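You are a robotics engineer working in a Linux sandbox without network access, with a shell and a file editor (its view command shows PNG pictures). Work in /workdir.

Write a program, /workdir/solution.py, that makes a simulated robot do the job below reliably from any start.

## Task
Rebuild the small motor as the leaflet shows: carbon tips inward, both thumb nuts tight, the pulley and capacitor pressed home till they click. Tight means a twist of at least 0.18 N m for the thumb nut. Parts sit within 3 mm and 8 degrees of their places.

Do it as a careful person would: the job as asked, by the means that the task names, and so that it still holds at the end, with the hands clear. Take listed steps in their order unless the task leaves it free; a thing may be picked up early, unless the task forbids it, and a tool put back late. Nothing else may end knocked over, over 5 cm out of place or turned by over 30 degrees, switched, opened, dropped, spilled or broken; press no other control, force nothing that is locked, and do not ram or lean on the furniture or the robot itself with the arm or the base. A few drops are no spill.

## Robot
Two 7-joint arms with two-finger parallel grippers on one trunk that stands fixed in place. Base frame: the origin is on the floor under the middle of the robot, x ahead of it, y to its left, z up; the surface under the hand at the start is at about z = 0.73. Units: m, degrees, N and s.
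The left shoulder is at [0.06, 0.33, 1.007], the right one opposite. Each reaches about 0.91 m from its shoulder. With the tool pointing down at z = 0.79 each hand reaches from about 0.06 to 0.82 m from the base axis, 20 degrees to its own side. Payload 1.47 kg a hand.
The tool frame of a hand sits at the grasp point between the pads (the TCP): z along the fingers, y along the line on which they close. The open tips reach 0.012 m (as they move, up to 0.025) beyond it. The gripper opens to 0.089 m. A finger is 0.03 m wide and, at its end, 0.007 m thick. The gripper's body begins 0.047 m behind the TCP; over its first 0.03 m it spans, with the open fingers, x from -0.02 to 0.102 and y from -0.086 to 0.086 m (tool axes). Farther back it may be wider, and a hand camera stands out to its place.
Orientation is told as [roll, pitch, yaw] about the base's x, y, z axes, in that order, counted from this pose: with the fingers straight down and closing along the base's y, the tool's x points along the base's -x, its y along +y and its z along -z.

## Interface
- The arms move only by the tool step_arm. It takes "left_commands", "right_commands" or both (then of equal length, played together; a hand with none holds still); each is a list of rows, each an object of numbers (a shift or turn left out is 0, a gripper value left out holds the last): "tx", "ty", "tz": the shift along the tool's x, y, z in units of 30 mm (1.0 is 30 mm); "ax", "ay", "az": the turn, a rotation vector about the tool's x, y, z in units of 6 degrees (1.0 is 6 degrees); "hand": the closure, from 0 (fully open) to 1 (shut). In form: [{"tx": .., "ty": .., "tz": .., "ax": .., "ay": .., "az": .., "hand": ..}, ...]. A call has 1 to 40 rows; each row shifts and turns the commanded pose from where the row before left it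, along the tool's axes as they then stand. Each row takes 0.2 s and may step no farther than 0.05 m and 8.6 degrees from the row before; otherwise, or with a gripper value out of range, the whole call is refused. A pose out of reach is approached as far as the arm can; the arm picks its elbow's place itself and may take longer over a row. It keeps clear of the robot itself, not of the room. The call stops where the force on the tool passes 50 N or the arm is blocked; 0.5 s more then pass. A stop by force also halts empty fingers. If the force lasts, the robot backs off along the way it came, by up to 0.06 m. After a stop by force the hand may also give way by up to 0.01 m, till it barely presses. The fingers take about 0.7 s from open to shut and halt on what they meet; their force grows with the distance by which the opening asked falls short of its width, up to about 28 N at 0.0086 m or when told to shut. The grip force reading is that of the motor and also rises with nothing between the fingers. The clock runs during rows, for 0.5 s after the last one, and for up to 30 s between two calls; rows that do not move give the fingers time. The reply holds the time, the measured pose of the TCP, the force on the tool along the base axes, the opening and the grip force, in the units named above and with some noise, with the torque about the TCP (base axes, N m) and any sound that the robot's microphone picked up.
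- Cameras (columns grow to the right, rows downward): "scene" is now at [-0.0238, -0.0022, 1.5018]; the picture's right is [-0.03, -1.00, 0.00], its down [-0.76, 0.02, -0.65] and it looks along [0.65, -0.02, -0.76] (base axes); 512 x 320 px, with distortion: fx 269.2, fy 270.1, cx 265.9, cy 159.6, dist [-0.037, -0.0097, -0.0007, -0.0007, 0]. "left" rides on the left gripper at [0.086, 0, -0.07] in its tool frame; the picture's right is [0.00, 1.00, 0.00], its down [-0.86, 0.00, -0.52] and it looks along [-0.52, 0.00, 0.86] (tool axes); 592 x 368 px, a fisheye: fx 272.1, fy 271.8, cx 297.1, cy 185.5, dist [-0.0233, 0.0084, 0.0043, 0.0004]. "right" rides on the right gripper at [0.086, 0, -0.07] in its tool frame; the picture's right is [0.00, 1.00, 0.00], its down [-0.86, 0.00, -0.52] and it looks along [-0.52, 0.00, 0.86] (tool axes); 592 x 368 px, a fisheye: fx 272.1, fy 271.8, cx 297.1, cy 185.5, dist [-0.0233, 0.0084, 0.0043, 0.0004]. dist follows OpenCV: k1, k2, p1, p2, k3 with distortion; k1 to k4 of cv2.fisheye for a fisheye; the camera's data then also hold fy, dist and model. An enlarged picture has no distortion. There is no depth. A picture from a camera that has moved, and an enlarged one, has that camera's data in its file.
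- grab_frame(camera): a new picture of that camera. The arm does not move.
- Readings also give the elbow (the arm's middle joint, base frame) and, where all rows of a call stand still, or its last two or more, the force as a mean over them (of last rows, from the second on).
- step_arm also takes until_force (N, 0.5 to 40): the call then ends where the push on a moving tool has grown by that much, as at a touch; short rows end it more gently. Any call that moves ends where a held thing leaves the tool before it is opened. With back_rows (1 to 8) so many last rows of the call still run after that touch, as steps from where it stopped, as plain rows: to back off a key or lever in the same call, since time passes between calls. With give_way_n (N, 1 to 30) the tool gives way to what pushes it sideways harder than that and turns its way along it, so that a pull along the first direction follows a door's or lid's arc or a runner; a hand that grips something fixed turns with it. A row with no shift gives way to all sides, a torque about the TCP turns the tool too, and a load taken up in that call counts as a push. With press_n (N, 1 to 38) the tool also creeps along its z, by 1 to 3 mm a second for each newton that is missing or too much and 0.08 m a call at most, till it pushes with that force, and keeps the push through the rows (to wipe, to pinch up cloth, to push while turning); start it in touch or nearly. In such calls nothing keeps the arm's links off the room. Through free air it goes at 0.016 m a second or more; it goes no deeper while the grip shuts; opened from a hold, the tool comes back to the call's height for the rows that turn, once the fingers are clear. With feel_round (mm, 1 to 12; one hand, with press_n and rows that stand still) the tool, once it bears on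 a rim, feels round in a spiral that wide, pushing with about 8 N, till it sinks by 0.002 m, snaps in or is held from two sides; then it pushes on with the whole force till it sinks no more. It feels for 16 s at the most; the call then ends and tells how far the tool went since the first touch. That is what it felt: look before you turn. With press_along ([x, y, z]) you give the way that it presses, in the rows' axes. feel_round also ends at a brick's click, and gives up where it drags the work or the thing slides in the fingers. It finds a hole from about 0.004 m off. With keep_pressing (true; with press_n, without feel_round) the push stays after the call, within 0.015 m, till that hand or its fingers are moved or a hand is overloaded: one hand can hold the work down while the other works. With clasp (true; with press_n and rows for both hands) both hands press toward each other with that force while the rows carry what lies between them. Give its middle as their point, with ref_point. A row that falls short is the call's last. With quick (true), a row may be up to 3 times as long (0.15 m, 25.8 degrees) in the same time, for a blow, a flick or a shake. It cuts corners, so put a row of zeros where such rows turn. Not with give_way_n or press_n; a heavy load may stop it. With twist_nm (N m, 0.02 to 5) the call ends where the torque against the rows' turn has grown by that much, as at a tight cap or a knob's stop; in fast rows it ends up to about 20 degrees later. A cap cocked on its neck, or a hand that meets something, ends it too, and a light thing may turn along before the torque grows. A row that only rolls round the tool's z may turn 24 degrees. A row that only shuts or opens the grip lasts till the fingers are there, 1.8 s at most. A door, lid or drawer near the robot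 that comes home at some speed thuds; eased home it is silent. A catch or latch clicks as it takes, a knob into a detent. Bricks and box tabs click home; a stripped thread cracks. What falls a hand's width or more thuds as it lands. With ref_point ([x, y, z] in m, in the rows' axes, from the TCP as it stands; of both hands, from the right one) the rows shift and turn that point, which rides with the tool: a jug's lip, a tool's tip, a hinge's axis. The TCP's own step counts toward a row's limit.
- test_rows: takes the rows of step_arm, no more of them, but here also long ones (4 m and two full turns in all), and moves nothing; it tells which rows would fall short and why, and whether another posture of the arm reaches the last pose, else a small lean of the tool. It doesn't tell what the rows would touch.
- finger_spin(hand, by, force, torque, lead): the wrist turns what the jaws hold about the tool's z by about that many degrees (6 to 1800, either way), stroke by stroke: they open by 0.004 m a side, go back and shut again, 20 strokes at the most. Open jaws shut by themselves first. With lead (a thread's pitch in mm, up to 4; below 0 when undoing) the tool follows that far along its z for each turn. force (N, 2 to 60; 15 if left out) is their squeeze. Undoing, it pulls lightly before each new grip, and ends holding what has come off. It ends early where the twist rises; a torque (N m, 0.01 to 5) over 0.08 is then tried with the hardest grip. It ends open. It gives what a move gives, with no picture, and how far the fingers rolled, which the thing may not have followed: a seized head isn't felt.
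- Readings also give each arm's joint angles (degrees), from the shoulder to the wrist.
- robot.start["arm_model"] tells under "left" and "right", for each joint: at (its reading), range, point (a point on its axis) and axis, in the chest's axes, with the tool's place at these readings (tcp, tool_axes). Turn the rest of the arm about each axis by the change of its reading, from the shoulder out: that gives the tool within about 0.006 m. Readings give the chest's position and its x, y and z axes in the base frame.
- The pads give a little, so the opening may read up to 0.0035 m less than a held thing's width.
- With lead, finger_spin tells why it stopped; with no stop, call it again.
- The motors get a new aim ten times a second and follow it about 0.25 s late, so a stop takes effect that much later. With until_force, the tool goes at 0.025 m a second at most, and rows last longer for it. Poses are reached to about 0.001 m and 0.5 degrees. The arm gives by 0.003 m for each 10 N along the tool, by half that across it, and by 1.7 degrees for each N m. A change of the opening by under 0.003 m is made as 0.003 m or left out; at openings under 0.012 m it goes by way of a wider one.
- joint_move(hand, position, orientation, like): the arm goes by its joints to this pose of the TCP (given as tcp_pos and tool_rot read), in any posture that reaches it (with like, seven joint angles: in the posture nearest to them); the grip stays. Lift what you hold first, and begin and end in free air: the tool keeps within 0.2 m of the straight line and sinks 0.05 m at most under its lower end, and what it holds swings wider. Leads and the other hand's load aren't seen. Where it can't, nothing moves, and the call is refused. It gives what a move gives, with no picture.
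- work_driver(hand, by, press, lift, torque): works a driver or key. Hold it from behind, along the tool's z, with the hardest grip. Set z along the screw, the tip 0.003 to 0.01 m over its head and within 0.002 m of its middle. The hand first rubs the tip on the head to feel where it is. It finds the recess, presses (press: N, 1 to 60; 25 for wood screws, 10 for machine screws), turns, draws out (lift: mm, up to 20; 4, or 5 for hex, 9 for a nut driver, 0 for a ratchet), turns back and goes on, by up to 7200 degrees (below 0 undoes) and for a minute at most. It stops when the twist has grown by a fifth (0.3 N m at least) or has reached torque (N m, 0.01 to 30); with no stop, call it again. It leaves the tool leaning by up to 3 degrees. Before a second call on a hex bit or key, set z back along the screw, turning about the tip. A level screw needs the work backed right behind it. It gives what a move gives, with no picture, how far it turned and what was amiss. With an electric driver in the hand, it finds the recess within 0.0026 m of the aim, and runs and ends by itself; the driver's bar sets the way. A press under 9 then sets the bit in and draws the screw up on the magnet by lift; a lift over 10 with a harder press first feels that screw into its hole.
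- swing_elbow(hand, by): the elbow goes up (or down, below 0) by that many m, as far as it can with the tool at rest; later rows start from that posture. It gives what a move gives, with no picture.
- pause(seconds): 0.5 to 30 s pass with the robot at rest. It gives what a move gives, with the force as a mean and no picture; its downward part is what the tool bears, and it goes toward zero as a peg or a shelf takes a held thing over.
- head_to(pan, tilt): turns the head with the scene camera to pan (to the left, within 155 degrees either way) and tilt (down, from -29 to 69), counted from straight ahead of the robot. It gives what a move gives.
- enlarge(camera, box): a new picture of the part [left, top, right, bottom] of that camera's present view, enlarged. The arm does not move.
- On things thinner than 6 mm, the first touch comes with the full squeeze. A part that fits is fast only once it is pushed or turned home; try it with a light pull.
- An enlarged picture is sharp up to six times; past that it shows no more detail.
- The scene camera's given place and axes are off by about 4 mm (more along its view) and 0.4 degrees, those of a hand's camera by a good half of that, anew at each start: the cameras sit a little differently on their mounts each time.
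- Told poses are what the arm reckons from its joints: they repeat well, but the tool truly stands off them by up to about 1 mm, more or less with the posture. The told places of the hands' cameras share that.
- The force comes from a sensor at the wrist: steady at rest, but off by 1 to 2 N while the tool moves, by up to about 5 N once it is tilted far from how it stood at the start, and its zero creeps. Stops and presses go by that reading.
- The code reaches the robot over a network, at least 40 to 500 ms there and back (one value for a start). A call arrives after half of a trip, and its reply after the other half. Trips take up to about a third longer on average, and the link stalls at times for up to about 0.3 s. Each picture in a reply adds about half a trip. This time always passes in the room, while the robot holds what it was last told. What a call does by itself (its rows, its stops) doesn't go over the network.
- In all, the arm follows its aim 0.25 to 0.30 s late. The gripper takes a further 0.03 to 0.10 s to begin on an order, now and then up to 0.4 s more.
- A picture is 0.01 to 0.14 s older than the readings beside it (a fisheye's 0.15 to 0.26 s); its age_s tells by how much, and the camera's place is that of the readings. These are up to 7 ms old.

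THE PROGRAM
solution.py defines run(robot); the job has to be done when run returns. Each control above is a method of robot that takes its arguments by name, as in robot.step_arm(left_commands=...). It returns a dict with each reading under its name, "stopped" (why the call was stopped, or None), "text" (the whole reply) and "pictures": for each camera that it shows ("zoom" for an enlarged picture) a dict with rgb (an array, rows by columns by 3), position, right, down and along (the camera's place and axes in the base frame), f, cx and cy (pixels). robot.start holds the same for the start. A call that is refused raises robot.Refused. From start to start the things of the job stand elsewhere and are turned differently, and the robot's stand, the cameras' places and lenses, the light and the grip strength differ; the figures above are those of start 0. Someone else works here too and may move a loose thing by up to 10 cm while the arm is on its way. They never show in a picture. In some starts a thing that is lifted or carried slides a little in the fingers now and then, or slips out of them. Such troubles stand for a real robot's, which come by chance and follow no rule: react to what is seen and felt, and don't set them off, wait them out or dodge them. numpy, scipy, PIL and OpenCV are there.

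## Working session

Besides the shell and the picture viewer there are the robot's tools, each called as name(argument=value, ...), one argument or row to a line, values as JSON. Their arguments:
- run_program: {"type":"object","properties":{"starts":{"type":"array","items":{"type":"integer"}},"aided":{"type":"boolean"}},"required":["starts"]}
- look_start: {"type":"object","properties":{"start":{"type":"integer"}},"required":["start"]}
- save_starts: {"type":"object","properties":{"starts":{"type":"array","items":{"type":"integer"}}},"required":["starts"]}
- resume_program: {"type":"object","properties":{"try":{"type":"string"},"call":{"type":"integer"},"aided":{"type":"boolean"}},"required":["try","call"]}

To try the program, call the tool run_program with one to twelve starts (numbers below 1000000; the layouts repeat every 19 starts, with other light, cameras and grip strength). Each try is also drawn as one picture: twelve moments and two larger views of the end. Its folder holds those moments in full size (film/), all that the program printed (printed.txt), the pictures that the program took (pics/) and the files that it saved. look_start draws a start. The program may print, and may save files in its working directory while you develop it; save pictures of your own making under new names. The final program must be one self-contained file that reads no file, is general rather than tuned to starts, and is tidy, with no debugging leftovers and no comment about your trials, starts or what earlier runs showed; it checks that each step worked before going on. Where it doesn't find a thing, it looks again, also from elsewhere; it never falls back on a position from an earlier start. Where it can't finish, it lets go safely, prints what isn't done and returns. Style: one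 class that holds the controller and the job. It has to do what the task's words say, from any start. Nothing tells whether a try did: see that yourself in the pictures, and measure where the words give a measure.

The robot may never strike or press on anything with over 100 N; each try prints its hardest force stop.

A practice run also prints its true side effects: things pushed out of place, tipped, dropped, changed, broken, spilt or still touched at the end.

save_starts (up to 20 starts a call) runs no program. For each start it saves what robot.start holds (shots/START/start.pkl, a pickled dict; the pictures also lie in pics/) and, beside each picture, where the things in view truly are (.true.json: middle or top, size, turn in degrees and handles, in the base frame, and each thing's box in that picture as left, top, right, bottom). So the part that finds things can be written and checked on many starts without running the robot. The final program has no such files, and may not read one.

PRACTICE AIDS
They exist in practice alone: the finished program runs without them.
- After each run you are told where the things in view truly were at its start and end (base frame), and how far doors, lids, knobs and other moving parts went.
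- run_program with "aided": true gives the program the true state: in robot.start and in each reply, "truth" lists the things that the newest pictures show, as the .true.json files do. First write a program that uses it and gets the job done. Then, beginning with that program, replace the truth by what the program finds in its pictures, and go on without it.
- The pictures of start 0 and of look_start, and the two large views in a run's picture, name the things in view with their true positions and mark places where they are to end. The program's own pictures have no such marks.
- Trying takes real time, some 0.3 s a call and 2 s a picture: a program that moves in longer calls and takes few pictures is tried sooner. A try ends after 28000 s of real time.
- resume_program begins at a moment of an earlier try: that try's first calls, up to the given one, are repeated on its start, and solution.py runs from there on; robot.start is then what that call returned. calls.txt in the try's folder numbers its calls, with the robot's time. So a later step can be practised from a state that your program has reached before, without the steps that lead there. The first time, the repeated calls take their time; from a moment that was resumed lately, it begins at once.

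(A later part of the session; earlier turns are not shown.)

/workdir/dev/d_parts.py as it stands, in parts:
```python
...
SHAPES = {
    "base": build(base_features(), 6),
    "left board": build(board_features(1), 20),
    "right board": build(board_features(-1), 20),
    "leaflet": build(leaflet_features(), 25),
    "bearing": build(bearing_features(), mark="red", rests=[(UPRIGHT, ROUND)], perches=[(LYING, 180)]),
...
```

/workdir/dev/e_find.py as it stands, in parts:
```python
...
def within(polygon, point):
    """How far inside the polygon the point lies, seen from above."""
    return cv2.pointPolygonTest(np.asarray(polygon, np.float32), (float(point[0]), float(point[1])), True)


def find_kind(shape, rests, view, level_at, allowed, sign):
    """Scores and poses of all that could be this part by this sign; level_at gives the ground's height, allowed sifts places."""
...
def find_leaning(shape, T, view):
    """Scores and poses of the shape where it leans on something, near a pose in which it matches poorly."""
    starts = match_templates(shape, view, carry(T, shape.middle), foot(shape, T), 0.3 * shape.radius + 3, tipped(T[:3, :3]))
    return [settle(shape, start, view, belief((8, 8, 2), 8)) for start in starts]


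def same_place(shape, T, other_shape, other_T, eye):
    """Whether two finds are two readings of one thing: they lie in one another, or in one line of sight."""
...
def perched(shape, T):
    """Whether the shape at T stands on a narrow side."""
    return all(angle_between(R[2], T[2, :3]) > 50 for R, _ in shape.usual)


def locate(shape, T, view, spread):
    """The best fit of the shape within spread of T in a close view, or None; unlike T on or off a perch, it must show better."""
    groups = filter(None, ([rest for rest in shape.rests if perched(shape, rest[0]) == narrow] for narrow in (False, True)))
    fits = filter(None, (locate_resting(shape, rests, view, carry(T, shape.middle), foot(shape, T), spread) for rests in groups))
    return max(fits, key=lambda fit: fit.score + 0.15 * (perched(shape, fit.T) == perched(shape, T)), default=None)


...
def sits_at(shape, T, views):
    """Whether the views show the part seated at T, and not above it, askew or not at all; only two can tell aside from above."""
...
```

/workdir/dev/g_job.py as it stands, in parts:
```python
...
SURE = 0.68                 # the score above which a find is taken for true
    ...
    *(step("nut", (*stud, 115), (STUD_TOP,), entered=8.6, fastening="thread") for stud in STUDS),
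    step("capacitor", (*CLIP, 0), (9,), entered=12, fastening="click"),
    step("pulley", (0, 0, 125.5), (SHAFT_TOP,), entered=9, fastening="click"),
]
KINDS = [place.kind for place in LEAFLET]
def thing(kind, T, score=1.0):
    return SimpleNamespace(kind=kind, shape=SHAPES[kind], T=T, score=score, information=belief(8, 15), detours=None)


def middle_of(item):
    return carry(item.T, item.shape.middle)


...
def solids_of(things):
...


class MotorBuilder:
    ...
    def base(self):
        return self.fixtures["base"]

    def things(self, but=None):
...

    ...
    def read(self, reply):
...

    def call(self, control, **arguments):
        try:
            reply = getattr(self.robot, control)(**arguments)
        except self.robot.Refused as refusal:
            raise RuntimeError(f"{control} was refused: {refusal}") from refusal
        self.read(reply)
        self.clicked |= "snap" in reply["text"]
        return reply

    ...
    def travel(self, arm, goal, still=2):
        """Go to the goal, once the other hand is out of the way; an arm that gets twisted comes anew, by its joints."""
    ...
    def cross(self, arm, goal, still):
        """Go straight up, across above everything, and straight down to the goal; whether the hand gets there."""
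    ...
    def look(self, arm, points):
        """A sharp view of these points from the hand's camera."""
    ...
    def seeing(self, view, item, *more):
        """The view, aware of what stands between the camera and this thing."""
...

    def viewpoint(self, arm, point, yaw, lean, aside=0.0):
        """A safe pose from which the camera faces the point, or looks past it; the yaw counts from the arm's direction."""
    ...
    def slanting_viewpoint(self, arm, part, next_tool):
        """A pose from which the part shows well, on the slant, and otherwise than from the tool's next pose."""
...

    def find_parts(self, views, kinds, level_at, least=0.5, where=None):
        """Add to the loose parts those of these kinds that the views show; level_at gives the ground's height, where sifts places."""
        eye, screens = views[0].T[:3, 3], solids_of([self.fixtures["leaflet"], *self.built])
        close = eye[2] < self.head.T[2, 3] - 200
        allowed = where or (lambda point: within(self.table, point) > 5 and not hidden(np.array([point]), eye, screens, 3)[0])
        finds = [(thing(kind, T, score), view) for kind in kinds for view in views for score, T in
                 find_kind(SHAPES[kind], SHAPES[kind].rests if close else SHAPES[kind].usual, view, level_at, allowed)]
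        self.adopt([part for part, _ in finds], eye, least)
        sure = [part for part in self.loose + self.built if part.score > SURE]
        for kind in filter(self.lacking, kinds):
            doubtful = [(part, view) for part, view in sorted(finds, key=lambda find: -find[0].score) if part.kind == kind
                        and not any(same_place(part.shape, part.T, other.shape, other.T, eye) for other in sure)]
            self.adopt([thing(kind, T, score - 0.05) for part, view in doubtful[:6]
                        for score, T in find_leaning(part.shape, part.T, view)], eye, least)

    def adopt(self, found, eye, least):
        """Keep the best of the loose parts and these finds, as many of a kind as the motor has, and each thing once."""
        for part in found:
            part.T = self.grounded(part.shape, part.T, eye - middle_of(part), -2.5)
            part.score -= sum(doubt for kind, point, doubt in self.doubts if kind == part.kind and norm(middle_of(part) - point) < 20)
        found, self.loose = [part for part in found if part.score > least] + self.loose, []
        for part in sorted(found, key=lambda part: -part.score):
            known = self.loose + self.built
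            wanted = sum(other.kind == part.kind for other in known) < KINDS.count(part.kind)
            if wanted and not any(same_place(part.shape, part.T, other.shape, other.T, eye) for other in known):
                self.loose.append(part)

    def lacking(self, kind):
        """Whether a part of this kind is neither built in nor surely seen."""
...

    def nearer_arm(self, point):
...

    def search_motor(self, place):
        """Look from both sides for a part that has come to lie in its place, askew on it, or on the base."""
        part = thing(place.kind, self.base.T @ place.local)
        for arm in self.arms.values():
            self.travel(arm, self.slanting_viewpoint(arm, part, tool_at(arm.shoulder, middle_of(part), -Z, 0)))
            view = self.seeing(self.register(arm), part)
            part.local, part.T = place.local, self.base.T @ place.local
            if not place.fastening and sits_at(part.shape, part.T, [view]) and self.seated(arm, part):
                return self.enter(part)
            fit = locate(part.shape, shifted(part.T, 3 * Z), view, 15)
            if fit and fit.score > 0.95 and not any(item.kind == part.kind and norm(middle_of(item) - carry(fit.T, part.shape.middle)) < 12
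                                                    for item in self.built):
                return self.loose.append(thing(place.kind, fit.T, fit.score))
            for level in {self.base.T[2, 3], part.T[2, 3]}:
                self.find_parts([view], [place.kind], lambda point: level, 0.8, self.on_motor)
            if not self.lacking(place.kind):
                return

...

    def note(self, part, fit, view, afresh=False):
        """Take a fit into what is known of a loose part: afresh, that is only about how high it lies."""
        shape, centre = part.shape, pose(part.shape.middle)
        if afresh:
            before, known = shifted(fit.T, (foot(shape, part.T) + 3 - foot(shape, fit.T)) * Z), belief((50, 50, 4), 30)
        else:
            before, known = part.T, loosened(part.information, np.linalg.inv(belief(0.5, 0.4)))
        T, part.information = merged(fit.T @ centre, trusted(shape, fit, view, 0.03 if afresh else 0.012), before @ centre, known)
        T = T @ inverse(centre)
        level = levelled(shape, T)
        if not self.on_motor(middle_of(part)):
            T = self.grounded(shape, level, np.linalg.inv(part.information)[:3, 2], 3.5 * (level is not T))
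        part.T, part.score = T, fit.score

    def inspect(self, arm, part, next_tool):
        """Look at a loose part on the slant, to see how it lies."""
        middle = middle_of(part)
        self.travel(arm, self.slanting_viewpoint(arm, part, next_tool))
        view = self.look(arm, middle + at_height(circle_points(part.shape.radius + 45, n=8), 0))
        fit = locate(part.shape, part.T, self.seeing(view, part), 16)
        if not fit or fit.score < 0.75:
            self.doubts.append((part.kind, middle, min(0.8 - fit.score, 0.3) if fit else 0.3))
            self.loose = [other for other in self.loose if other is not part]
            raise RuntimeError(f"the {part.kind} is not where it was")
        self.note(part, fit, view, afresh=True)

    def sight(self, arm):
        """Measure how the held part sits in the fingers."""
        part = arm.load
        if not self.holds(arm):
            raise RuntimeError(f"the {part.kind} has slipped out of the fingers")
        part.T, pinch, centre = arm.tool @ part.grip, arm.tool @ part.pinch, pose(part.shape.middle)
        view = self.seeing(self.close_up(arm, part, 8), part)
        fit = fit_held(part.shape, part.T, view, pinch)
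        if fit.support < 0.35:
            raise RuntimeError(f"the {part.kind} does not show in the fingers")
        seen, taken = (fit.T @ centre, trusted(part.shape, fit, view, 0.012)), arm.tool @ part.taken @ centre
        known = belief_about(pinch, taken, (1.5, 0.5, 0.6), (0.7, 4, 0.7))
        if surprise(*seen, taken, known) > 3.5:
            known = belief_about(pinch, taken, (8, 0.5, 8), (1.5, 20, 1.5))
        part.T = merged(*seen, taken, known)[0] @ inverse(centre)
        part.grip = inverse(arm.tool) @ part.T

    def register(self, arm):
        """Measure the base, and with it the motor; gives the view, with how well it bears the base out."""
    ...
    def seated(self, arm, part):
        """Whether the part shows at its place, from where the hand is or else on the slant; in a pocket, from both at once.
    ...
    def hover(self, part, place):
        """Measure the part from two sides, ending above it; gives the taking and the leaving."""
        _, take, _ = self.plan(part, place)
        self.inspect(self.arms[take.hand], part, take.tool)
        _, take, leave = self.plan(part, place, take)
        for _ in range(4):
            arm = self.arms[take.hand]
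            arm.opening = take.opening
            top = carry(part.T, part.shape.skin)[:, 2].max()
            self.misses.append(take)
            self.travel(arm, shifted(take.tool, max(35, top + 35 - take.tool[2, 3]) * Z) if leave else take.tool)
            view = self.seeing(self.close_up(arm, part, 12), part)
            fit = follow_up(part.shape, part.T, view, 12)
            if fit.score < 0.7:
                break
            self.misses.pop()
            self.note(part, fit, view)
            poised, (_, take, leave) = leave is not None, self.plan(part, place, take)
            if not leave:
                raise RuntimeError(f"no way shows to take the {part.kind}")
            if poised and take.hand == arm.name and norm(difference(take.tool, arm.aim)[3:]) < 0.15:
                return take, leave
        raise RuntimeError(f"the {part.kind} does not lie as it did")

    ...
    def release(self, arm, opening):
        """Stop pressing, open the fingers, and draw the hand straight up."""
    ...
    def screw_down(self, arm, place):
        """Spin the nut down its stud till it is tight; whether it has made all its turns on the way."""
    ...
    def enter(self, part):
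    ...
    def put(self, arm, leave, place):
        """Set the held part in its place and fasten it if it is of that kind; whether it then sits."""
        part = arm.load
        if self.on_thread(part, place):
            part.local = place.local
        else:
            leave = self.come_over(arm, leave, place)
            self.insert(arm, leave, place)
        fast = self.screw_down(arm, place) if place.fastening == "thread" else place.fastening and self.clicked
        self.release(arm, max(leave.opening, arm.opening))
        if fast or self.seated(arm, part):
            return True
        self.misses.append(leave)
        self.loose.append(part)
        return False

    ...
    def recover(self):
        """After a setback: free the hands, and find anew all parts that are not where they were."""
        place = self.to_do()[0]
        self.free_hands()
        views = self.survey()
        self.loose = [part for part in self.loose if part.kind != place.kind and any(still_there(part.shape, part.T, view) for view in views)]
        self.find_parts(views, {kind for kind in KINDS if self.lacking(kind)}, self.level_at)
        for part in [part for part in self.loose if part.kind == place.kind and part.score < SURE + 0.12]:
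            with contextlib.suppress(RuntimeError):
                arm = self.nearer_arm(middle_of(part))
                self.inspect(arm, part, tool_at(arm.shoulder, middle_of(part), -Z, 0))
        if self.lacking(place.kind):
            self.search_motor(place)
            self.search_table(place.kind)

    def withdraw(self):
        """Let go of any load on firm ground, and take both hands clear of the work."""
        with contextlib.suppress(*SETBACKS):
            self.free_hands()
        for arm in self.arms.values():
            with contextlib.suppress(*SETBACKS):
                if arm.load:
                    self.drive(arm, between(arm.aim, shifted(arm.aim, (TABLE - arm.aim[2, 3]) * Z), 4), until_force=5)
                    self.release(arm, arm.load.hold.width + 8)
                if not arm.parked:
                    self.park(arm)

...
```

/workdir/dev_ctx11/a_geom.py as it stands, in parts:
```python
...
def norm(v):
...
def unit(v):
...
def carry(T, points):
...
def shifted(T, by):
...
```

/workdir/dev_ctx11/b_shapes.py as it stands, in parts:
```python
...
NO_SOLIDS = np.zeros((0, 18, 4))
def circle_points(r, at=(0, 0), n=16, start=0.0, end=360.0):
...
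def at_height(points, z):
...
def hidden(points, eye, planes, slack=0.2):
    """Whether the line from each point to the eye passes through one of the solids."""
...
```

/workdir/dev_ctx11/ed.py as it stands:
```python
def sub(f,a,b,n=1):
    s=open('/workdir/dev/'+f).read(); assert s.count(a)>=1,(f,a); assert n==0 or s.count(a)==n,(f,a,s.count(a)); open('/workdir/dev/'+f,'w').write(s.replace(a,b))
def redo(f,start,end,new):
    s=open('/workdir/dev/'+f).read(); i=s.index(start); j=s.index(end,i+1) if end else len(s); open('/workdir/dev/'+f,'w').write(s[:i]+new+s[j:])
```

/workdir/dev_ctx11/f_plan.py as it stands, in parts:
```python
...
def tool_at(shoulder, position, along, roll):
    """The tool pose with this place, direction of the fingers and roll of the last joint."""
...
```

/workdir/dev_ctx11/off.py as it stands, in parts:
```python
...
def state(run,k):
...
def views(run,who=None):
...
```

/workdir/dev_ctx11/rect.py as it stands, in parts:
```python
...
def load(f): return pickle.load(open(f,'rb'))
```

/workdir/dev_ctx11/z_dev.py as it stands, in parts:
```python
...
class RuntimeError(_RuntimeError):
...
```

```bash
cd /workdir; cat dev/f_plan.py
```

```text
# ---------------------------------------------------------------- the gripper and what it must clear

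WIDEST = 88.9
CAMERA = pose((86, 0, -70), np.array([[0, -0.856, -0.517], [1, 0, 0], [0, -0.517, 0.856]]))
MARGINS = (1.5, 4, 9, 45)   # by how much the layers of a height map are widened


def fingertip(width):
    """How far the tips reach beyond the TCP at this opening."""
    return np.sqrt(55 ** 2 - (width / 2 - 9) ** 2) - 29.9


def gripper_boxes(width):
    """Boxes (x0, x1, y0, y1, z0, z1) round the fingers, their links, the body, the camera and the wrist."""
    y, tip = width / 2, fingertip(width)
    finger = [(-16, 16, y, y + 7, tip - 40, tip), (-10, 10, y, y + 13, tip - 40, tip - 8),
              (-14, 14, y + 2, y + 17.5, tip - 52, tip - 38), (-8, 8, y + 8, y + 33, tip - 68, tip - 48),
              (-9, 9, y + 24, min(y + 57, 93), -76, tip - 56), (-14, 14, min(14, y + 4), max(26, y + 17), -76, tip - 44)]
    body = [(-23, 29, -53, 53, -70, -46), (-30, 34, -53, 53, -95, -70), (-39, 39, -53, 53, -160, -95),
            (-58, -33, -18, 18, -122, -82), (74, 109, -15, 15, -101, -64), (30, 55, -7, 7, -128, -101), (55, 90, -7, 7, -118, -87),
            (-52, 52, -52, 52, -280, -160)]
    return np.array(finger + [(x0, x1, -y1, -y0, z0, z1) for x0, x1, y0, y1, z0, z1 in finger] + body)


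@functools.cache
def gripper_points(width):
    """Points on those faces of the gripper that can look downward: close-set on the fingers, wider apart on the rest."""
    boxes, fingers, rest = gripper_boxes(width), [], []
    for box in boxes:
        step, points = (4.5, fingers) if box[5] > -40 else (9, rest)
        axes = [np.linspace(a, b, int((b - a) / step + 0.99) + 1) for a, b in box.reshape(3, 2)]
        grid = np.array(list(itertools.product(*axes)))
        grid = grid[(grid[:, 2] == box[5]) | (grid[:, 0] == box[0]) | (grid[:, 0] == box[1])]
        points.append(grid[box_depth(boxes, grid) < 0.1])
    return np.vstack(fingers), np.vstack(rest)


def box_depth(boxes, points):
    """How deep each point lies in the boxes."""
    return np.minimum(points[:, None] - boxes[:, 0::2], boxes[:, 1::2] - points[:, None]).min(2).max(1)


def finger_planes(tool, width):
    boxes = gripper_boxes(width - 1.6)[:13]
    return planes_at(tool, np.array([prism_planes(rectangle(*box[:4]), *box[4:]) for box in boxes]))


def height_map(things, middle, half, floor=TABLE, margins=MARGINS, cell=1.0):
    """The heights of the things, seen from above round the middle, in one layer for each margin."""
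    size = int(2 * half / cell)
    origin = np.asarray(middle[:2]) - half
    heights = np.full((size, size), floor, np.float32)
    for thing in things:
        for planes, corners in zip(planes_at(thing.T, thing.shape.planes), thing.shape.corners):
            spread = (carry(thing.T, corners)[:, :2] - origin) / cell
            (i0, j0), (i1, j1) = (np.clip(bound, 0, size).astype(int) for bound in (spread.min(0), spread.max(0) + 1))
            xs, ys = origin[0] + cell * (np.arange(i0, i1) + 0.5), origin[1] + cell * (np.arange(j0, j1) + 0.5)
            rising = np.where(np.abs(planes[:, 2]) < 1e-4, 1e-4, planes[:, 2])
            bounds = (planes[:, 3] - xs[:, None, None] * planes[:, 0] - ys[:, None] * planes[:, 1]) / rising
            top, bottom = bounds[..., rising > 0].min(2), bounds[..., rising < 0].max(2)
            heights[i0:i1, j0:j1] = np.maximum(heights[i0:i1, j0:j1], np.where(top > bottom, top, floor))
    layers = []
    for margin in margins:
        offsets = cell * np.arange(-int(margin / cell), int(margin / cell) + 1)
        round_off = np.hypot(offsets[:, None], offsets) <= (margin if margin < 20 else np.inf)
        layers.append(cv2.dilate(heights, round_off.astype(np.uint8)).ravel())
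    return SimpleNamespace(origin=origin.astype(np.float32), size=size, cell=cell, layers=np.array(layers))


def height_at(ground, x, y, layers=0):
    i, j = (np.clip((u - start) / ground.cell, 0, ground.size - 1).astype(np.int32) for u, start in zip((x, y), ground.origin))
    return np.take(ground.layers[layers], i * ground.size + j, -1)


def sunk(ground, tools, points, layers=0):
    """How far the tool would have to rise, at each of these poses, for its points to clear the ground."""
    depths = []
    for some in np.array_split(np.asarray(tools, np.float32), len(tools) // 100 + 1):
        x, y, z = some[:, :3, :3].transpose(1, 0, 2) @ points.T.astype(np.float32) + some[:, :3, 3].T[..., None]
        depths.append((height_at(ground, x, y, layers) - z).max(-1))
    return np.concatenate(depths, -1)


# ---------------------------------------------------------------- the arm's reach

LONGEST = 645               # from the shoulder to the wrist joint
SHORTEST = 200              # the same, seen from above


def posture(shoulder, tools):
    """For tool poses: the wrist joint's place, its distance from the shoulder, and the roll of the last joint."""
    along = tools[..., :3, 2]
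    flange = tools[..., :3, 3] - 247 * along
    outward = unit((flange - shoulder) * (1, 1, 0))
    ahead = unit(np.cross(np.cross(outward, Z), along))
    wrist = flange - 76 * ahead
    roll = np.arctan2(np.sum(np.cross(tools[..., :3, 0], ahead) * along, -1), np.sum(ahead * tools[..., :3, 0], -1))
    return wrist, norm(wrist - shoulder), np.degrees(roll)


def tool_at(shoulder, position, along, roll):
    """The tool pose with this place, direction of the fingers and roll of the last joint."""
    outward = unit((position - 247 * along - shoulder) * (1, 1, 0))
    x = turn(along, -roll) @ unit(np.cross(np.cross(outward, Z), along))
    return pose(position, np.c_[x, np.cross(along, x), along])


def easy_joints(shoulder, tool):
    """Roughly the joint angles with which the arm takes this pose with its elbow up and nothing twisted."""
    wrist, stretch, roll = posture(shoulder, tool)
    corner = lambda a, b, c: np.degrees(np.arccos(np.clip((a * a + b * b - c * c) / (2 * a * b), -1, 1)))
    side, out = np.sign(shoulder[1]), wrist - shoulder
    upper, elbow = angle_between(out, Z) - corner(298, stretch, 351) - 10, 202 - corner(298, 351, stretch)
    azimuth, lean = np.degrees([np.arctan2(out[1], out[0]), np.arctan2(tool[:2, 2] @ unit(out[:2]), -tool[2, 2])])
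    return [float(angle) for angle in (-side * azimuth, upper, 0, elbow, 0, 180 - upper - elbow - lean, side * roll)]


def twisted(joints):
    """Whether the arm has drifted into a posture that shortens its reach or brings the elbow down."""
    return joints[1] > 80 or abs(joints[2]) > 90 or abs(joints[4]) > 100


def strain(shoulder, tools, rise=0.0):
    """How awkward these poses are for the arm, which must also get this much higher; infinite if out of reach."""
    wrist, stretch, roll = posture(shoulder, tools)
    stretch, out = np.maximum(stretch, norm(wrist + rise * Z - shoulder)), norm((wrist - shoulder)[..., :2])
    apart = norm((tools[..., :3, 3] - 200 * tools[..., :3, 2] - shoulder * (1, -1, 1))[..., :2])     # from the other shoulder
    cost = np.maximum(stretch - 590, 0) / 25 + (np.maximum(320 - out, 0) + np.maximum(420 - apart, 0)) / 50 + 0.8 * (roll / 150) ** 2
    free = (out > SHORTEST) & (apart > 330) & (wrist[..., 0] > shoulder[0])
    return np.where(free & (stretch < LONGEST) & (np.abs(roll) < 158), cost, np.inf)


def within_reach(shoulder, tool):
    """The tool pose, drawn in towards the shoulder or pushed out from it as far as need be."""
    inward = unit((shoulder - tool[:3, 3]) * (1, 1, 0))
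    for _ in range(6):
        wrist, stretch, _ = posture(shoulder, tool)
        tool = shifted(tool, inward * (max(stretch - LONGEST, 0) - max(SHORTEST - norm((wrist - shoulder)[:2]), 0)))
    return tool


def leaning_out(shoulder, tool, pivot):
    """The tool pose, with its fingers turned outward about the pivot as little as brings it within reach."""
    axis = unit(np.cross(pivot - shoulder, Z))
    tools = [pose(pivot, turn(axis, lean)) @ pose(-pivot) @ tool for lean in np.arange(0, 8, 0.5)]
    return next((T for T in tools if posture(shoulder, T)[1] < LONGEST - 2), tools[-1])


def between(start, end, stride, swing=7.5):
    """Poses along the straight way from start to end, at most stride mm and swing degrees apart."""
    step = difference(end, start)
    count = int(max(norm(step[:3]) / stride, np.degrees(norm(step[3:])) / swing) + 0.999) or 1
    return [nudged(start, step * (k + 1) / count) for k in range(count)]


def rows_through(poses, opening):
    """The rows of step_arm that lead from the first pose through the others."""
    steps = [inverse(a) @ b for a, b in itertools.pairwise(poses)]
    numbers = [(*step[:3, 3] / 30, *rotvec(step[:3, :3]) / 6, np.clip(1 - opening / WIDEST, 0, 1)) for step in steps]
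    return [dict(zip(("tx", "ty", "tz", "ax", "ay", "az", "hand"), map(float, row))) for row in numbers]


# ---------------------------------------------------------------- grasps

def grip(closing, width, low, high, cost=0.0):
    """Two opposite faces, width apart; low and high are corners of the flat or line midway between them."""
    axes = [np.linspace(a, b, int(abs(b - a) / 1.5) + 1) for a, b in zip(low, high)]
    return SimpleNamespace(closing=np.array(closing, float), width=width, cost=cost, points=np.array(list(itertools.product(*axes))))


GRIPS = {
    "bearing": [grip(Y, 30, (0, 0, 0.5), (0, 0, 8.5))],
    "plate": [grip(X, 22, (0, s * 24, 0), (0, s * 45, 5)) for s in (1, -1)]
             + [grip(Y, 22, (s * 24, 0, 0), (s * 49, 0, 5), 1.5) for s in (1, -1)],
    "holder": [grip(X, 12, (0, -11.5, 0.5), (0, 11.5, 14.5)), grip(Y, 30.2, (-3.5, 3.1, 7), (3.5, 3.1, 12), 1.0),
               grip(Z, 16.5, (-5, -11, 8.25), (5, -5, 8.25), 1.0), grip(Z, 14.5, (-5.5, 0, 7.4), (5.5, 11.5, 7.4), 1.0)],
    "sleeve": [grip(Y, 14, (0, 0, 1), (0, 0, 29)), grip(Z, 30, (-5, -5, 15), (5, 5, 15), 1.0)],
    "stator": [grip(Y, 58, (-23, 0, 11), (23, 0, 35)), grip(Z, 24, (30, -8, 23), (46, 8, 23), 4.0)],
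    "rotor": [grip(Y, 10, (0, 0, 94), (0, 0, 140)), grip(Y, 39, (0, 0, 51), (0, 0, 75))],
    "fan": [grip(Y, 54, (0, 0, 0), (0, 0, 10))],
    "bracket": [grip(Y, 44, (-12, 0, 0), (12, 0, 8))] + [grip(turn(Z, a) @ X, 39.8, (0, 0, 8), (0, 0, 13), 1.0) for a in range(0, 180, 30)],
    "washer": [grip(Y, 20, (0, 0, 0), (0, 0, 2))],
    "nut": [grip(Y, 25.6, (0, 0, 6), (0, 0, 15.5)), grip(Z, 16, (-5, -5, 8), (5, 5, 8), 1.0)],
    "capacitor": [grip(Y, 24, (0, 0, 1), (0, 0, 38.5)), grip(Z, 42, (-7, -7, 21), (7, 7, 21), 1.0)],
    "pulley": [grip(Y, 30, (0, 0, 5.5), (0, 0, 20)), grip(Z, 20, (-6, -6, 10), (6, 6, 10), 1.0)],
}
# After how many degrees about its axis a part is as good as before, and the height of those that are alike both ways up.
PERIODS = {"plate": 180, "holder": 360, "stator": 180, "bracket": 180}
REVERSIBLE = {"bearing": 9, "sleeve": 30, "stator": 46, "washer": 2}
REGRASP = 5.0               # the cost of setting a part down to take it anew


def twins(kind, T, step=15):
    """All poses in which the part is the same as at T; of a round one, the first has its y level."""
    if kind not in PERIODS and norm(T[:2, 2]) > 0.05:
        level = unit(np.cross(Z, T[:3, 2]))
        T = pose(T[:3, 3], np.c_[np.cross(level, T[:3, 2]), level, T[:3, 2]])
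    ways = [T] + ([T @ pose(REVERSIBLE[kind] * Z, turn(Y, 180))] if kind in REVERSIBLE else [])
    return np.array([way @ pose(R=turn(Z, a)) for way in ways for a in range(0, 360, PERIODS.get(kind, step))])


@functools.cache
def grasps(kind):
    """All sound ways to hold the part: the tool's pose in the part's frame, the opening, and a cost."""
    found, skin = [], thinned(SHAPES[kind].skin, 600)
    for faces in GRIPS[kind]:
        tip, boxes = fingertip(faces.width), gripper_boxes(faces.width + 1.2)[[0, 2, 6, 8, 12]]
        middle, extent = faces.points.mean(0), norm(np.ptp(faces.points, axis=0))
        endwise, keyed = abs(faces.closing[2]) > 0.5, kind in PERIODS
        leans = (0,) if endwise and not keyed else range(-90, 91, 15) if kind in REVERSIBLE else range(-180, 180, 15)
        for side, lean in itertools.product((1, -1) if keyed or endwise else (1,), leans):
            along = turn(faces.closing, lean) @ (X if endwise else -Z)
            R = np.c_[np.cross(side * faces.closing, along), side * faces.closing, along]
            flat = (faces.points - middle) @ R
            offsets = (0, -10, 10) if lean % 90 == 0 or keyed else (0, -6, 6, -9.5, 9.5, -13, 13)
            for offset, bite in itertools.product(offsets, (3.5, 4.5, 6, 7.5, 10, 14, 20, 28)):
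                x, behind = flat[:, 0] + offset, flat[:, 2].min() + bite - flat[:, 2]
                inward = np.minimum(15.5 - np.abs(x), np.minimum(behind - 1, 38 - behind))
                held = inward > 0
                if inward.max() < 2.4 or bite > np.ptp(flat[:, 2]) + 5:
                    continue
                span = norm(np.ptp(flat[held], axis=0))
                T = pose(middle + R @ (-offset, 0, flat[:, 2].min() + bite - tip), R)
                if span < min(0.3 * extent, 6) or box_depth(boxes, carry(inverse(T), skin)).max() > 0:
                    continue
                weak = 3 * max(0, 1 - inward.max() / 6) + 2.5 * max(0, 1 - span / min(extent, 22))
                cost = faces.cost + weak + 0.03 * abs(offset)
                found.append(SimpleNamespace(T=T, width=faces.width, cost=cost, pivot=faces.points[held].mean(0), grazing=False))
    if kind == "nut":
        found += [reaching_hold(hold, lean) for hold in filter(spins_true, found) for lean in (-6, -3, 3, 6)]
    return found + [corner_hold(lean) for lean in (-30, 30, 45, 55) if kind == "washer"]


def spins_true(hold):
    """Whether a nut in this hold turns about the tool's axis, with the fingertips clear of the bearing beside it."""
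    return hold.T[2, 2] < -0.99 and norm(hold.T[:2, 3] + 20 * hold.T[:2, 2]) < 3 and hold.T[2, 3] - fingertip(hold.width) > 8.5


def reaching_hold(hold, lean):
    """The hold with a slight lean, for a stud that is too far off for an upright hand."""
    T = pose(hold.pivot, turn(Y, lean)) @ pose(-hold.pivot) @ hold.T
    return SimpleNamespace(**{**vars(hold), "T": T, "cost": hold.cost + 2 + abs(lean)})


def corner_hold(lean):
    """A washer that lies flat is too low for the pads' blunt ends, but not for their corners, grazing the ground."""
    R = turn(Y, lean) @ FINGERS_DOWN
    T = pose(2.3 * Z - R @ (-15 * np.sign(R[2, 0]), 0, fingertip(20) - 1), R)
    return SimpleNamespace(T=T, width=20, cost=5.5 if lean > 40 else 8.0, pivot=Z, grazing=True)


def rate_poses(tools, width, slack, ground, own, drop=0.0):
    """Costs of tool poses for taking or leaving a part, and how far above its place the part must be let go."""
    lean, roll = np.degrees(np.arcsin(np.clip(tools[:, 2, :2], -1, 1))).T
    cost = 0.7 * (lean / 45) ** 2 + 0.6 * np.maximum(-lean / 45, 0) + (roll / 20) ** 2
    cost[(tools[:, 2, 2] > -0.2) | (np.abs(roll) > 42)] = np.inf
    lift, live = np.zeros(len(tools)), np.isfinite(cost)
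    tips = np.array([(x, y * width / 2, fingertip(width)) for x in (-16, 16) for y in (-1, 1)], np.float32)
    live[live] = sunk(ground, tools[live], tips) < drop - 0.6
    (opened, rest), (closed, links) = gripper_points(round(width + 2 * slack)), gripper_points(round(width))
    live[live] = sunk(own, tools[live], np.vstack([opened, rest[rest[:, 2] > -80]])) < 0
    depths = np.maximum(sunk(ground, tools[live], np.vstack([opened, closed]), [0, 1, 2]),
                        sunk(ground, tools[live], np.unique(np.vstack([rest, links]), axis=0), [1, 1, 2]))
    lift[live] = np.maximum(depths[0] + 0.6, 0)
    tight = np.clip(depths[1:] - lift[live], 0, 3) / 3
    cost[live] += np.where(lift[live] <= drop, 0.3 * lift[live] + 1.6 * tight[0] + 0.5 * tight[1], np.inf)
    return np.where(live, cost, np.inf), lift


def rate_grasps(kind, T, holds, things, shoulders, slacks, drop, rise, misses, near):
    """For each hand and each way to hold the part, the best tool pose with the part at T among the things.

    The open pads pass the part by the first of the slacks that will do; poses like the misses or unlike near cost more."""
    shape, alike = SHAPES[kind], twins(kind, T)
    middle = carry(T, shape.middle)
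    ground = height_map(things, middle, 330)
    own = height_map([SimpleNamespace(shape=shape, T=T)], middle, shape.radius + 8, 0.0, (1.5,))
    tools = alike @ np.array([hold.T for hold in holds])[:, None]
    widths = np.array([hold.width for hold in holds])[:, None]
    strains = {}
    for name, shoulder in shoulders.items():
        x, y, z = np.moveaxis(posture(shoulder, tools)[0], -1, 0)
        strains[name] = np.where(height_at(ground, x, y, 3) < z - 60, strain(shoulder, tools, rise), np.inf)
    reached = np.isfinite(np.min(list(strains.values()), 0))
    costs, (lifts, openings) = np.full(reached.shape, np.inf), np.zeros((2, *reached.shape))
    for width, (rank, slack) in itertools.product(np.unique(widths), enumerate(slacks)):
        chosen = reached & (widths == width) & np.isinf(costs)
        costs[chosen], lifts[chosen] = rate_poses(tools[chosen], width, slack, ground, own, drop)
        costs[chosen] += 0.7 * rank
        openings[chosen] = min(width + 2 * slack, WIDEST)
    totals = {name: costs + strains[name] for name in shoulders}
    for name, total in totals.items():
        for miss in misses:
            alike_miss = (np.abs(tools[..., :3, 1] @ miss.tool[:3, 1]) > 0.9) & (tools[..., :3, 2] @ miss.tool[:3, 2] > 0.95)
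            total += (2.0 if name == miss.hand else 1.3) * alike_miss
        if near:
            total += 1.5 * ((name != near.hand) | (np.sum(tools[..., :3, :3] * near.tool[:3, :3], (-1, -2)) < 2.978))
    return [SimpleNamespace(cost=total[i, k], tool=tools[i, k], part=alike[k], lift=lifts[i, k], hold=holds[i], hand=name,
                            opening=openings[i, k], final=False)
            for name, total in totals.items() for i, k in enumerate(total.argmin(1))]


def best_pair(takes, leaves):
    """The cost, taking and leaving of the best pair with the same hand and hold."""
    return min(((a.cost + b.cost + a.hold.cost, a, b) for a, b in zip(takes, leaves)), key=lambda pair: pair[0])


def detours(stops, leaves):
    """For each hand and hold, the best leaving at one of the stops, with all that is then still to do in its cost."""
    costs = np.array([[option.cost for option in stop] for stop in stops])
    holding, onward = np.array([leave.hold.cost for leave in leaves]), np.array([leave.cost for leave in leaves])
    for _ in range(3):
        totals = costs + (costs + holding + onward).min(1)[:, None] + REGRASP
        onward = np.minimum(onward, totals.min(0))
    return [SimpleNamespace(**{**vars(stops[k][i]), "cost": totals[k, i]}) for i, k in enumerate(totals.argmin(0))]
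```

```bash
cd /workdir; grep -a -B1 "SETBACK.*\(left the tool\|slipped\)" runs/0[23]*/log.txt | grep -av SETBACK | grep -av "^--" | sed 's/  */ /g; s/M \[[^]]*\]//' | cut -c6-150; for f in $(grep -al "left the tool\|slipped" runs/0[23]*/log.txt); do echo $f; grep -a -A12 "SETBACK.*\(left the tool\|slipped\)" $f | grep -a "STEP\|PARTS" | sed 's/  */ /g' | cut -c1-150; done 2>/dev/null | head -80
```

```text
021_start41/log.txt-[157 520] off [-41.9 76.4 22.9] [-0.1 0.9 11.9]
021_start41/log.txt-[327 995] off [ 7.4 15.2 -8.7] [ 1.5 -0.6 7.2]
024_start76/log.txt-[243 596] off [104.7 361.2 19.1] [-70.1 28.8 30.2]
024_start76/log.txt-[426 987] off [-105.4 -310.7 6.3] [ -0.3 -0.2 -41.4]
024_start79/log.txt-[42 155] off [-102.2 110.5 30.7] [ 18.5 16.9 -91. ]
024_start79/log.txt-[142 454] off [ 13.3 179.2 27.3] [ -8.5 10.6 138.4]
024_start84/log.txt-[514 1616] off [-0.4 0.3 19.2] [ 0.1 0. -0. ]
024_start84/log.txt-[543 1706] off [0.7 0.4 1.3] [-0.3 0.1 0.1]
024_start85/log.txt-[399 1042] off [-31.7 -2.1 8.9] [ 1.3 1.3 10.3]
025_start80/log.txt-[298 743] off [ 4.4 -270.2 -9. ] [ 0.1 0.3 178.6]
025_start82/log.txt-[355 818] off [-144.3 200. -11.5] [ 0.1 -0.4 13.5]
025_start86/log.txt-[218 567] off [-0.3 8.6 8.7] [0.1 0.1 3.7]
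025_start86/log.txt-[290 720] off [ -13.1 -204.2 12.4] [-0.2 -0.4 -0.4]
028_start78/log.txt-[402 1017] off [ 0.1 1.6 -0.8] [0. 0. 0.]
028_start78/log.txt-[421 1069] off [-0.3 -0.6 5.5] [-0.3 -0.1 0.1]
028_start78/log.txt-[442 1127] off [ 7.6 -9.9 10.3] [ 0.1 -1. 6.4]
028_start78/log.txt-[459 1173] off [38.9 8.8 7.6] [-1.1 -0.5 19. ]
028_start78/log.txt-[478 1232] off [42. 11.9 8.7] [-1.2 -1.4 31.8]
028_start78/log.txt-[495 1272] off [41.2 13.3 8.7] [-0.2 -0.1 35.6]
028_start78/log.txt-[514 1312] off [ 7.7 -3.3 8.5] [-0.7 0.2 3.4]
028_start78/log.txt-[535 1357] off [38.9 13.6 9. ] [-0.4 -0.3 14.5]
028_start78/log.txt-[553 1395] off [39.6 15.4 8.6] [-0.4 -0.3 21.6]
028_start78/log.txt-[573 1439] off [38.2 14.2 7.4] [-1. -1.1 20.2]
028_start91/log.txt-[664 1419] off [ -3.1 403. 141.3] [-0.5 2.1 56.3]
028_start91/log.txt-[713 1544] off [-0.2 1.3 7.9] [ 0.2 -0.1 -0.2]
028_start91/log.txt-[732 1591] off [0.4 6.9 7.5] [ 0.5 0.3 -1.6]
028_start91/log.txt-[753 1638] off [ 8.3 -13.7 7.4] [ -0.9 -0.5 -14.4]
028_start91/log.txt-[772 1686] off [0.7 8.3 7.8] [ 0.9 -0.4 -2.4]
028_start91/log.txt-[789 1721] off [ 8.2 -12.1 8.7] [ -1.4 -0.4 -12.6]
028_start91/log.txt-[806 1760] off [ 0.6 -0. 4.6] [-0.1 0. 0. ]
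028_start91/log.txt-[823 1798] off [ 2.8 -5.3 8.3] [-0.3 -0.4 -1.8]
028_start93/log.txt-[355 817] off [ -54.3 -196.8 6.7] [-0.3 -0. -9.3]
032_start1003/log.txt-[437 1337] off [ 61.6 -10.1 131.8] [14.6 4.6 75.4]
032_start90/log.txt-[248 882] step_a r 10 [ 748. -264.1 931.8] F [ 0.1 0.1 -0.2]  w15.8 stopped in row 10 (left hand): the held thing left the to
033_start1003/log.txt-[163 482] off [ 111.3 -467.4 96.9] [ -1.3 -97.9 -69.9]
034_start1007/log.txt-[292 745] off [ -49. -265.2 16.9] [ 23.9 -5.4 -156.3]
035_start1011/log.txt-[335 839] off [ -12.9 -153.1 -11.4] [ 0.1 -0.4 -0.3]
035_start1011/log.txt-[456 1419] off [ -24.2 -189.7 8.6] [ -4.5 9.8 -69.4]
035_start1037/log.txt-[440 1268] off [ 0. -0.1 -133.7] [ 0.1 1.9 -0.7]
035_start1039/log.txt-[445 1439] off [ -39. -247.5 16.4] [-21.8 -31.9 46.5]
runs/020_start1/log.txt
runs/020_start2/log.txt
runs/021_start41/log.txt
[157 520] ==== STEP 4 sleeve call 157 recover
[162 527] PARTS 3s sleeve 1.09 [ 639 -298 754] up1.0; sleeve 1.06 [657 66 745] up1.0; sleeve 0.93 [ 502 -128 738] up0.1; sleeve 0.74 [ 514 -457 737] u
[162 527] ==== STEP 4 sleeve call 162 
[327 995] ==== STEP 10 fan call 327 recover
[332 1002] PARTS 3s fan 0.88 [ 712 -145 739] up1.0;
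[332 1002] ==== STEP 10 fan call 332 
runs/022_start57/log.txt
runs/022_start61/log.txt
runs/023_start57/log.txt
runs/024_start76/log.txt
[243 596] ==== STEP 9 sleeve call 243 recover
[251 602] PARTS 6s sleeve 1.01 [643 297 745] up0.0;
[251 602] ==== STEP 9 sleeve call 251 
[426 987] ==== STEP 15 nut call 426 recover
[434 993] PARTS 3s nut 1.05 [ 486 -285 747] up1.0; nut 1.04 [ 467 -232 747] up1.0;
[434 993] ==== STEP 15 nut call 434 
runs/024_start79/log.txt
[42 155] ==== STEP 0 bearing call 42 recover
[46 162] PARTS 1s bearing 1.03 [539 49 734] up1.0; bearing 0.82 [ 676 -244 744] up1.0;
[46 162] ==== STEP 0 bearing call 46 
[142 454] ==== STEP 3 holder call 142 recover
[147 460] PARTS 13s holder 0.81 [674 103 745] up-0.0;
[147 460] ==== STEP 3 holder call 147 
runs/024_start84/log.txt
[514 1616] ==== STEP 18 pulley call 514 recover
[519 1624] PARTS 4s pulley 1.10 [425 -33 739] up1.0;
[519 1624] ==== STEP 18 pulley call 519 
[543 1706] ==== STEP 18 pulley call 543 recover
[547 1712] PARTS 4s pulley 1.07 [462 -40 744] up-0.0;
[547 1712] ==== STEP 18 pulley call 547 
runs/024_start85/log.txt
[399 1042] ==== STEP 13 washer call 399 recover
[404 1051] PARTS 1s washer 1.17 [ 460 -157 731] up1.0;
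[404 1051] ==== STEP 13 washer call 404 
runs/025_start80/log.txt
[298 743] ==== STEP 11 bracket call 298 recover
[306 748] PARTS 5s bracket 1.04 [ 559 -345 749] up-1.0;
[306 748] ==== STEP 11 bracket call 306 
runs/025_start82/log.txt
[355 818] ==== STEP 14 bearing call 355 recover
[359 821] PARTS 0s bearing 1.13 [383 260 734] up1.0;
[359 821] ==== STEP 14 bearing call 359 
runs/025_start86/log.txt
[218 567] ==== STEP 8 sleeve call 218 recover
[226 574] PARTS 5s sleeve 1.14 [513 -26 754] up1.0; sleeve 1.08 [549 246 745] up1.0;
[226 574] ==== STEP 8 sleeve call 226 
[290 720] ==== STEP 11 bracket call 290 recover
[297 726] PARTS 5s bracket 1.19 [ 516 -140 750] up-1.0;
[297 726] ==== STEP 11 bracket call 297 
runs/028_start78/log.txt
[402 1017] ==== STEP 15 nut call 402 recover
[409 1021] PARTS 8s nut 1.07 [ 412 -165 747] up1.0; nut 0.67 [684 231 738] up1.0;
[421 1069] ==== STEP 15 nut call 421 recover
[429 1075] PARTS 8s nut 1.04 [ 412 -165 747] up1.0; nut 0.52 [ 662 -112 751] up-0.0;
[442 1127] ==== STEP 15 nut call 442 recover
[449 1131] PARTS 8s nut 1.10 [ 413 -165 747] up1.0;
[459 1173] ==== STEP 15 nut call 459 recover
[466 1177] PARTS 7s nut 1.06 [ 413 -165 747] up1.0; nut 0.69 [662 239 738] up1.0;
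[478 1232] ==== STEP 15 nut call 478 recover
[485 1236] PARTS 5s nut 1.07 [ 412 -165 747] up1.0;
[495 1272] ==== STEP 15 nut call 495 recover
[503 1277] PARTS 5s nut 1.04 [ 412 -165 747] up1.0;
[514 1312] ==== STEP 15 nut call 514 recover
[521 1316] PARTS 5s nut 1.06 [ 413 -165 747] up1.0; nut 0.51 [ 625 -137 751] up-0.0;
[535 1357] ==== STEP 15 nut call 535 recover
[543 1362] PARTS 4s nut 1.04 [ 412 -165 747] up1.0;
[553 1395] ==== STEP 15 nut call 553 recover
[560 1398] PARTS 4s nut 1.09 [ 413 -165 747] up1.0; nut 0.51 [479 408 754] up-0.4;
runs/028_start91/log.txt
[664 1419] ==== STEP 16 nut call 664 recover
[672 1424] PARTS 4s nut 0.70 [ 678 -114 740] up0.6;
[713 1544] ==== STEP 16 nut call 713 recover
[720 1549] PARTS 3s
[732 1591] ==== STEP 16 nut call 732 recover
[740 1598] PARTS 3s nut 0.76 [ 653 -126 738] up1.0;
[753 1638] ==== STEP 16 nut call 753 recover
[761 1646] PARTS 4s
```

```bash
cd /workdir; cat > /tmp/e2.py <<'EOF'
exec(open('/workdir/dev/ed.py').read())
G='g_job.py'
redo(G,'    def find_parts(self, views','    def adopt(self','''    def find_parts(self, views, kinds, level_at, least=0.5, where=None):
        """Add to the loose parts those of these kinds that the views show; level_at gives the ground's height, where sifts places.

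        Parts are sought by their paint, those still lacking by their edges alone, and at last as leaning on something."""
        eye, screens, finds = views[0].T[:3, 3], solids_of([self.fixtures["leaflet"], *self.built]), []
        close = eye[2] < self.head.T[2, 3] - 200
        allowed = where or (lambda point: within(self.table, point) > 5 and not hidden(np.array([point]), eye, screens, 3)[0])
        for sign in (painted, edged):
            sure = [part for part in self.loose if part.score > SURE and sign is edged]
            free = lambda point: allowed(point) and all(norm(np.cross(unit(point - eye), middle_of(part) - point)) > 12 for part in sure)
            found = [(thing(kind, T, score), view) for kind in kinds if sign is painted or self.lacking(kind) for view in views for score, T
                     in find_kind(SHAPES[kind], SHAPES[kind].rests if close else SHAPES[kind].usual, view, level_at, free, sign)]
            self.adopt([part for part, _ in found], eye, least)
            finds += found
        sure = [part for part in self.loose + self.built if part.score > SURE]
        for kind in filter(self.lacking, kinds):
            doubtful = [(part, view) for part, view in sorted(finds, key=lambda find: -find[0].score) if part.kind == kind
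                        and not any(same_place(part.shape, part.T, other.shape, other.T, eye) for other in sure)]
            self.adopt([thing(kind, T, score - 0.05) for part, view in doubtful[:6]
                        for score, T in find_leaning(part.shape, part.T, view)], eye, least)

''')
sub(G,'''            part.score -= sum(doubt for kind, point, doubt in self.doubts if kind == part.kind and norm(middle_of(part) - point) < 20)
''','''            doubts = [doubt for kind, point, doubt in self.doubts if kind == part.kind and norm(middle_of(part) - point) < 20]
            part.score -= min(sum(doubts), 0.35)
''')
redo(G,'    def search_motor(self','    def note(self','''    def confirm(self, parts):
        """Inspect these loose parts, so that those which aren't there are forgotten."""
        for part in parts:
            with contextlib.suppress(RuntimeError):
                arm = self.nearer_arm(middle_of(part))
                self.inspect(arm, part, tool_at(arm.shoulder, middle_of(part), -Z, 0))

    def seek(self, kind, view, level_at, least, where=None):
        """Add the parts of this kind that a hand's view shows and a closer look bears out; whether none is lacking then."""
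        known = list(self.loose)
        self.find_parts([view], [kind], level_at, least, where)
        self.confirm([part for part in self.loose if not any(part is other for other in known)])
        return not self.lacking(kind)

    def search_motor(self, place):
        """Look from both sides for a part that has come to lie in its place, askew on it, or on the base."""
        part = thing(place.kind, self.base.T @ place.local)
        for arm in self.arms.values():
            self.travel(arm, self.slanting_viewpoint(arm, part, tool_at(arm.shoulder, middle_of(part), -Z, 0)))
            view = self.seeing(self.register(arm), part)
            part.local, part.T = place.local, self.base.T @ place.local
            if not place.fastening and sits_at(part.shape, part.T, [view]) and self.seated(arm, part):
                return self.enter(part)
            fit = locate(part.shape, shifted(part.T, 3 * Z), view, 15)
            if fit.score > 0.95 and not self.has_twin(part, fit.T):
                return self.loose.append(thing(place.kind, fit.T, fit.score))
            for level in {self.base.T[2, 3], part.T[2, 3]}:
                if self.seek(place.kind, view, lambda point: level, 0.8, self.on_motor):
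                    return

    def search_table(self, kind):
        """Look for a missing part all over the table, with the hands' cameras."""
        for aside, back in itertools.product((0, -260, -520, 260, 520), (-100, 130)):
            point = carry(self.base.T, (aside, back, 0))
            arm = self.nearer_arm(point)
            self.travel(arm, self.viewpoint(arm, point, 0, 31))
            if self.seek(kind, self.look(arm, point + at_height(circle_points(220, n=8), 0)), self.level_at, 0.62):
                return

    def has_twin(self, part, T):
        """Whether another part of this kind is known to be at T."""
        return any(item.kind == part.kind and norm(middle_of(item) - carry(T, part.shape.middle)) < 12 for item in self.things(part))

''')
redo(G,'        view = self.look(arm, middle + at_height(circle_points(part.shape.radius + 45','    def sight(self','''        view = self.seeing(self.look(arm, middle + at_height(circle_points(part.shape.radius + 45, n=8), 0)), part)
        fit = locate(part.shape, part.T, view, 16)
        if fit.score < 0.85:
            farther = locate(part.shape, part.T, view, 45)
            fit = farther if farther.score > max(fit.score, 0.75) + 0.1 and not self.has_twin(part, farther.T) else fit
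        if fit.score < 0.75:
            self.doubts.append((part.kind, middle, min(0.8 - fit.score, 0.3)))
            self.loose = [other for other in self.loose if other is not part]
            raise RuntimeError(f"the {part.kind} is not where it was")
        self.note(part, fit, view, afresh=True)

''')
sub(G,'''        raise RuntimeError(f"the {part.kind} does not lie as it did")''','''        self.doubts.append((part.kind, middle_of(part), 0.15))
        raise RuntimeError(f"the {part.kind} does not lie as it did")''')
redo(G,'        for part in [part for part in self.loose if part.kind == place.kind and part.score < SURE + 0.12]:','    def withdraw(','''        self.confirm([part for part in self.loose if part.kind == place.kind and part.score < SURE + 0.12])
        if self.lacking(place.kind):
            self.search_motor(place)
        if self.lacking(place.kind):
            self.search_table(place.kind)

''')
sub(G,'''        self.clicked |= "snap" in reply["text"]''','''        self.clicked = (self.clicked or "snap" in reply["text"]) and "pop" not in reply["text"]''')
sub(G,'''        fast = self.screw_down(arm, place) if place.fastening == "thread" else place.fastening and self.clicked
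        self.release(arm, max(leave.opening, arm.opening))
        if fast or self.seated(arm, part):''','''        tight = place.fastening == "thread" and self.screw_down(arm, place)
        self.release(arm, max(leave.opening, arm.opening))
        if tight or place.fastening == "click" and self.clicked or self.seated(arm, part):''')
sub(G,'entered=12, fastening="click")','entered=12, slacks=(6, 3.5), fastening="click")')
sub(G,'entered=9, fastening="click")','entered=9, slacks=(5, 2.2), fastening="click")')
E='e_find.py'
sub(E,'''"""The best fit of the shape within spread of T in a close view, or None; unlike T on or off a perch, it must show better."""''','''"""The best fit of the shape within spread of T in a close view; unlike T on or off a perch, it must show better."""''')
sub(E,'''perched(shape, T)), default=None)''','''perched(shape, T)),
               default=SimpleNamespace(score=0.0, support=0.0))''')
EOF
python /tmp/e2.py && cat > /tmp/t4.py <<'EOF'
exec(open('/workdir/dev/off.py').read())
def L(*a): pass
run='035_start1001'
v,b=view(run,270); p=[p for p in b.loose if p.kind=='fan'][0]
for sp in (16,45):
    t=time.time(); f=locate(p.shape,p.T,b.seeing(v,p),sp); print(sp,f.score,f.support,np.round(carry(f.T,p.shape.middle)),np.round(f.T[:3,2],2),time.time()-t)
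for run in ('035_start1001','032_start1021','035_start1044','035_start1012','034_start1025','027_start87','027_start92'):
    b=state(run,0); old=b.loose; b.loose=[]; b.head.fingers=b.head.blockers=NO_SOLIDS
    vs=[]
    for n in [n for n in views(run)[:22] if pickle.load(open('/workdir/runs/%s/v%03d.pkl'%(run,n),'rb'))[2]=='prepare' ]:
        v,_=view(run,n)
        if v.f<500: continue
        v.T=v.told@b.head_mount; v.fingers=v.blockers=NO_SOLIDS; vs.append(v)
    t=time.time(); b.find_parts(vs,set(KINDS),b.level_at)
    d=lambda ps,qs:['%s %.2f %s'%(p.kind,p.score,np.round(middle_of(p))) for p in ps if p.score<0.75 or not any(q.kind==p.kind and norm(middle_of(p)-middle_of(q))<6 for q in qs)]
    print(run,len(vs),len(b.loose),'%.0fs'%(time.time()-t),'OLD',d(old,b.loose),'NEW',d(b.loose,old),flush=True)
EOF
timeout 570 python /tmp/t4.py
```

```text
16 0.742589629215583 0.3910588324069977 [ 724. -391.  766.] [-0.97 -0.   -0.22] 3.5195796489715576
45 0.9635418964830822 0.8957638740539551 [ 680. -384.  748.] [0. 0. 1.] 4.006532430648804
035_start1001 6 19 81s OLD ['fan 0.72 [ 707. -397.  760.]', 'washer 0.61 [ 465. -296.  741.]'] NEW ['fan 0.68 [ 680. -385.  748.]', 'washer 0.65 [ 466. -292.  740.]']
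032_start1021 3 19 43s OLD ['fan 0.65 [ 726. -332.  749.]'] NEW ['fan 0.65 [ 726. -332.  749.]']
035_start1044 3 19 42s OLD [] NEW []
035_start1012 3 19 42s OLD [] NEW []
034_start1025 3 19 42s OLD ['stator 0.70 [843. 500. 764.]'] NEW ['stator 0.70 [844. 501. 763.]']
027_start87 6 19 75s OLD ['washer 0.68 [ 415. -215.  740.]'] NEW ['washer 0.68 [ 415. -215.  740.]']
027_start92 6 19 65s OLD ['washer 0.70 [ 423. -169.  740.]'] NEW ['washer 0.70 [ 423. -169.  740.]']
```

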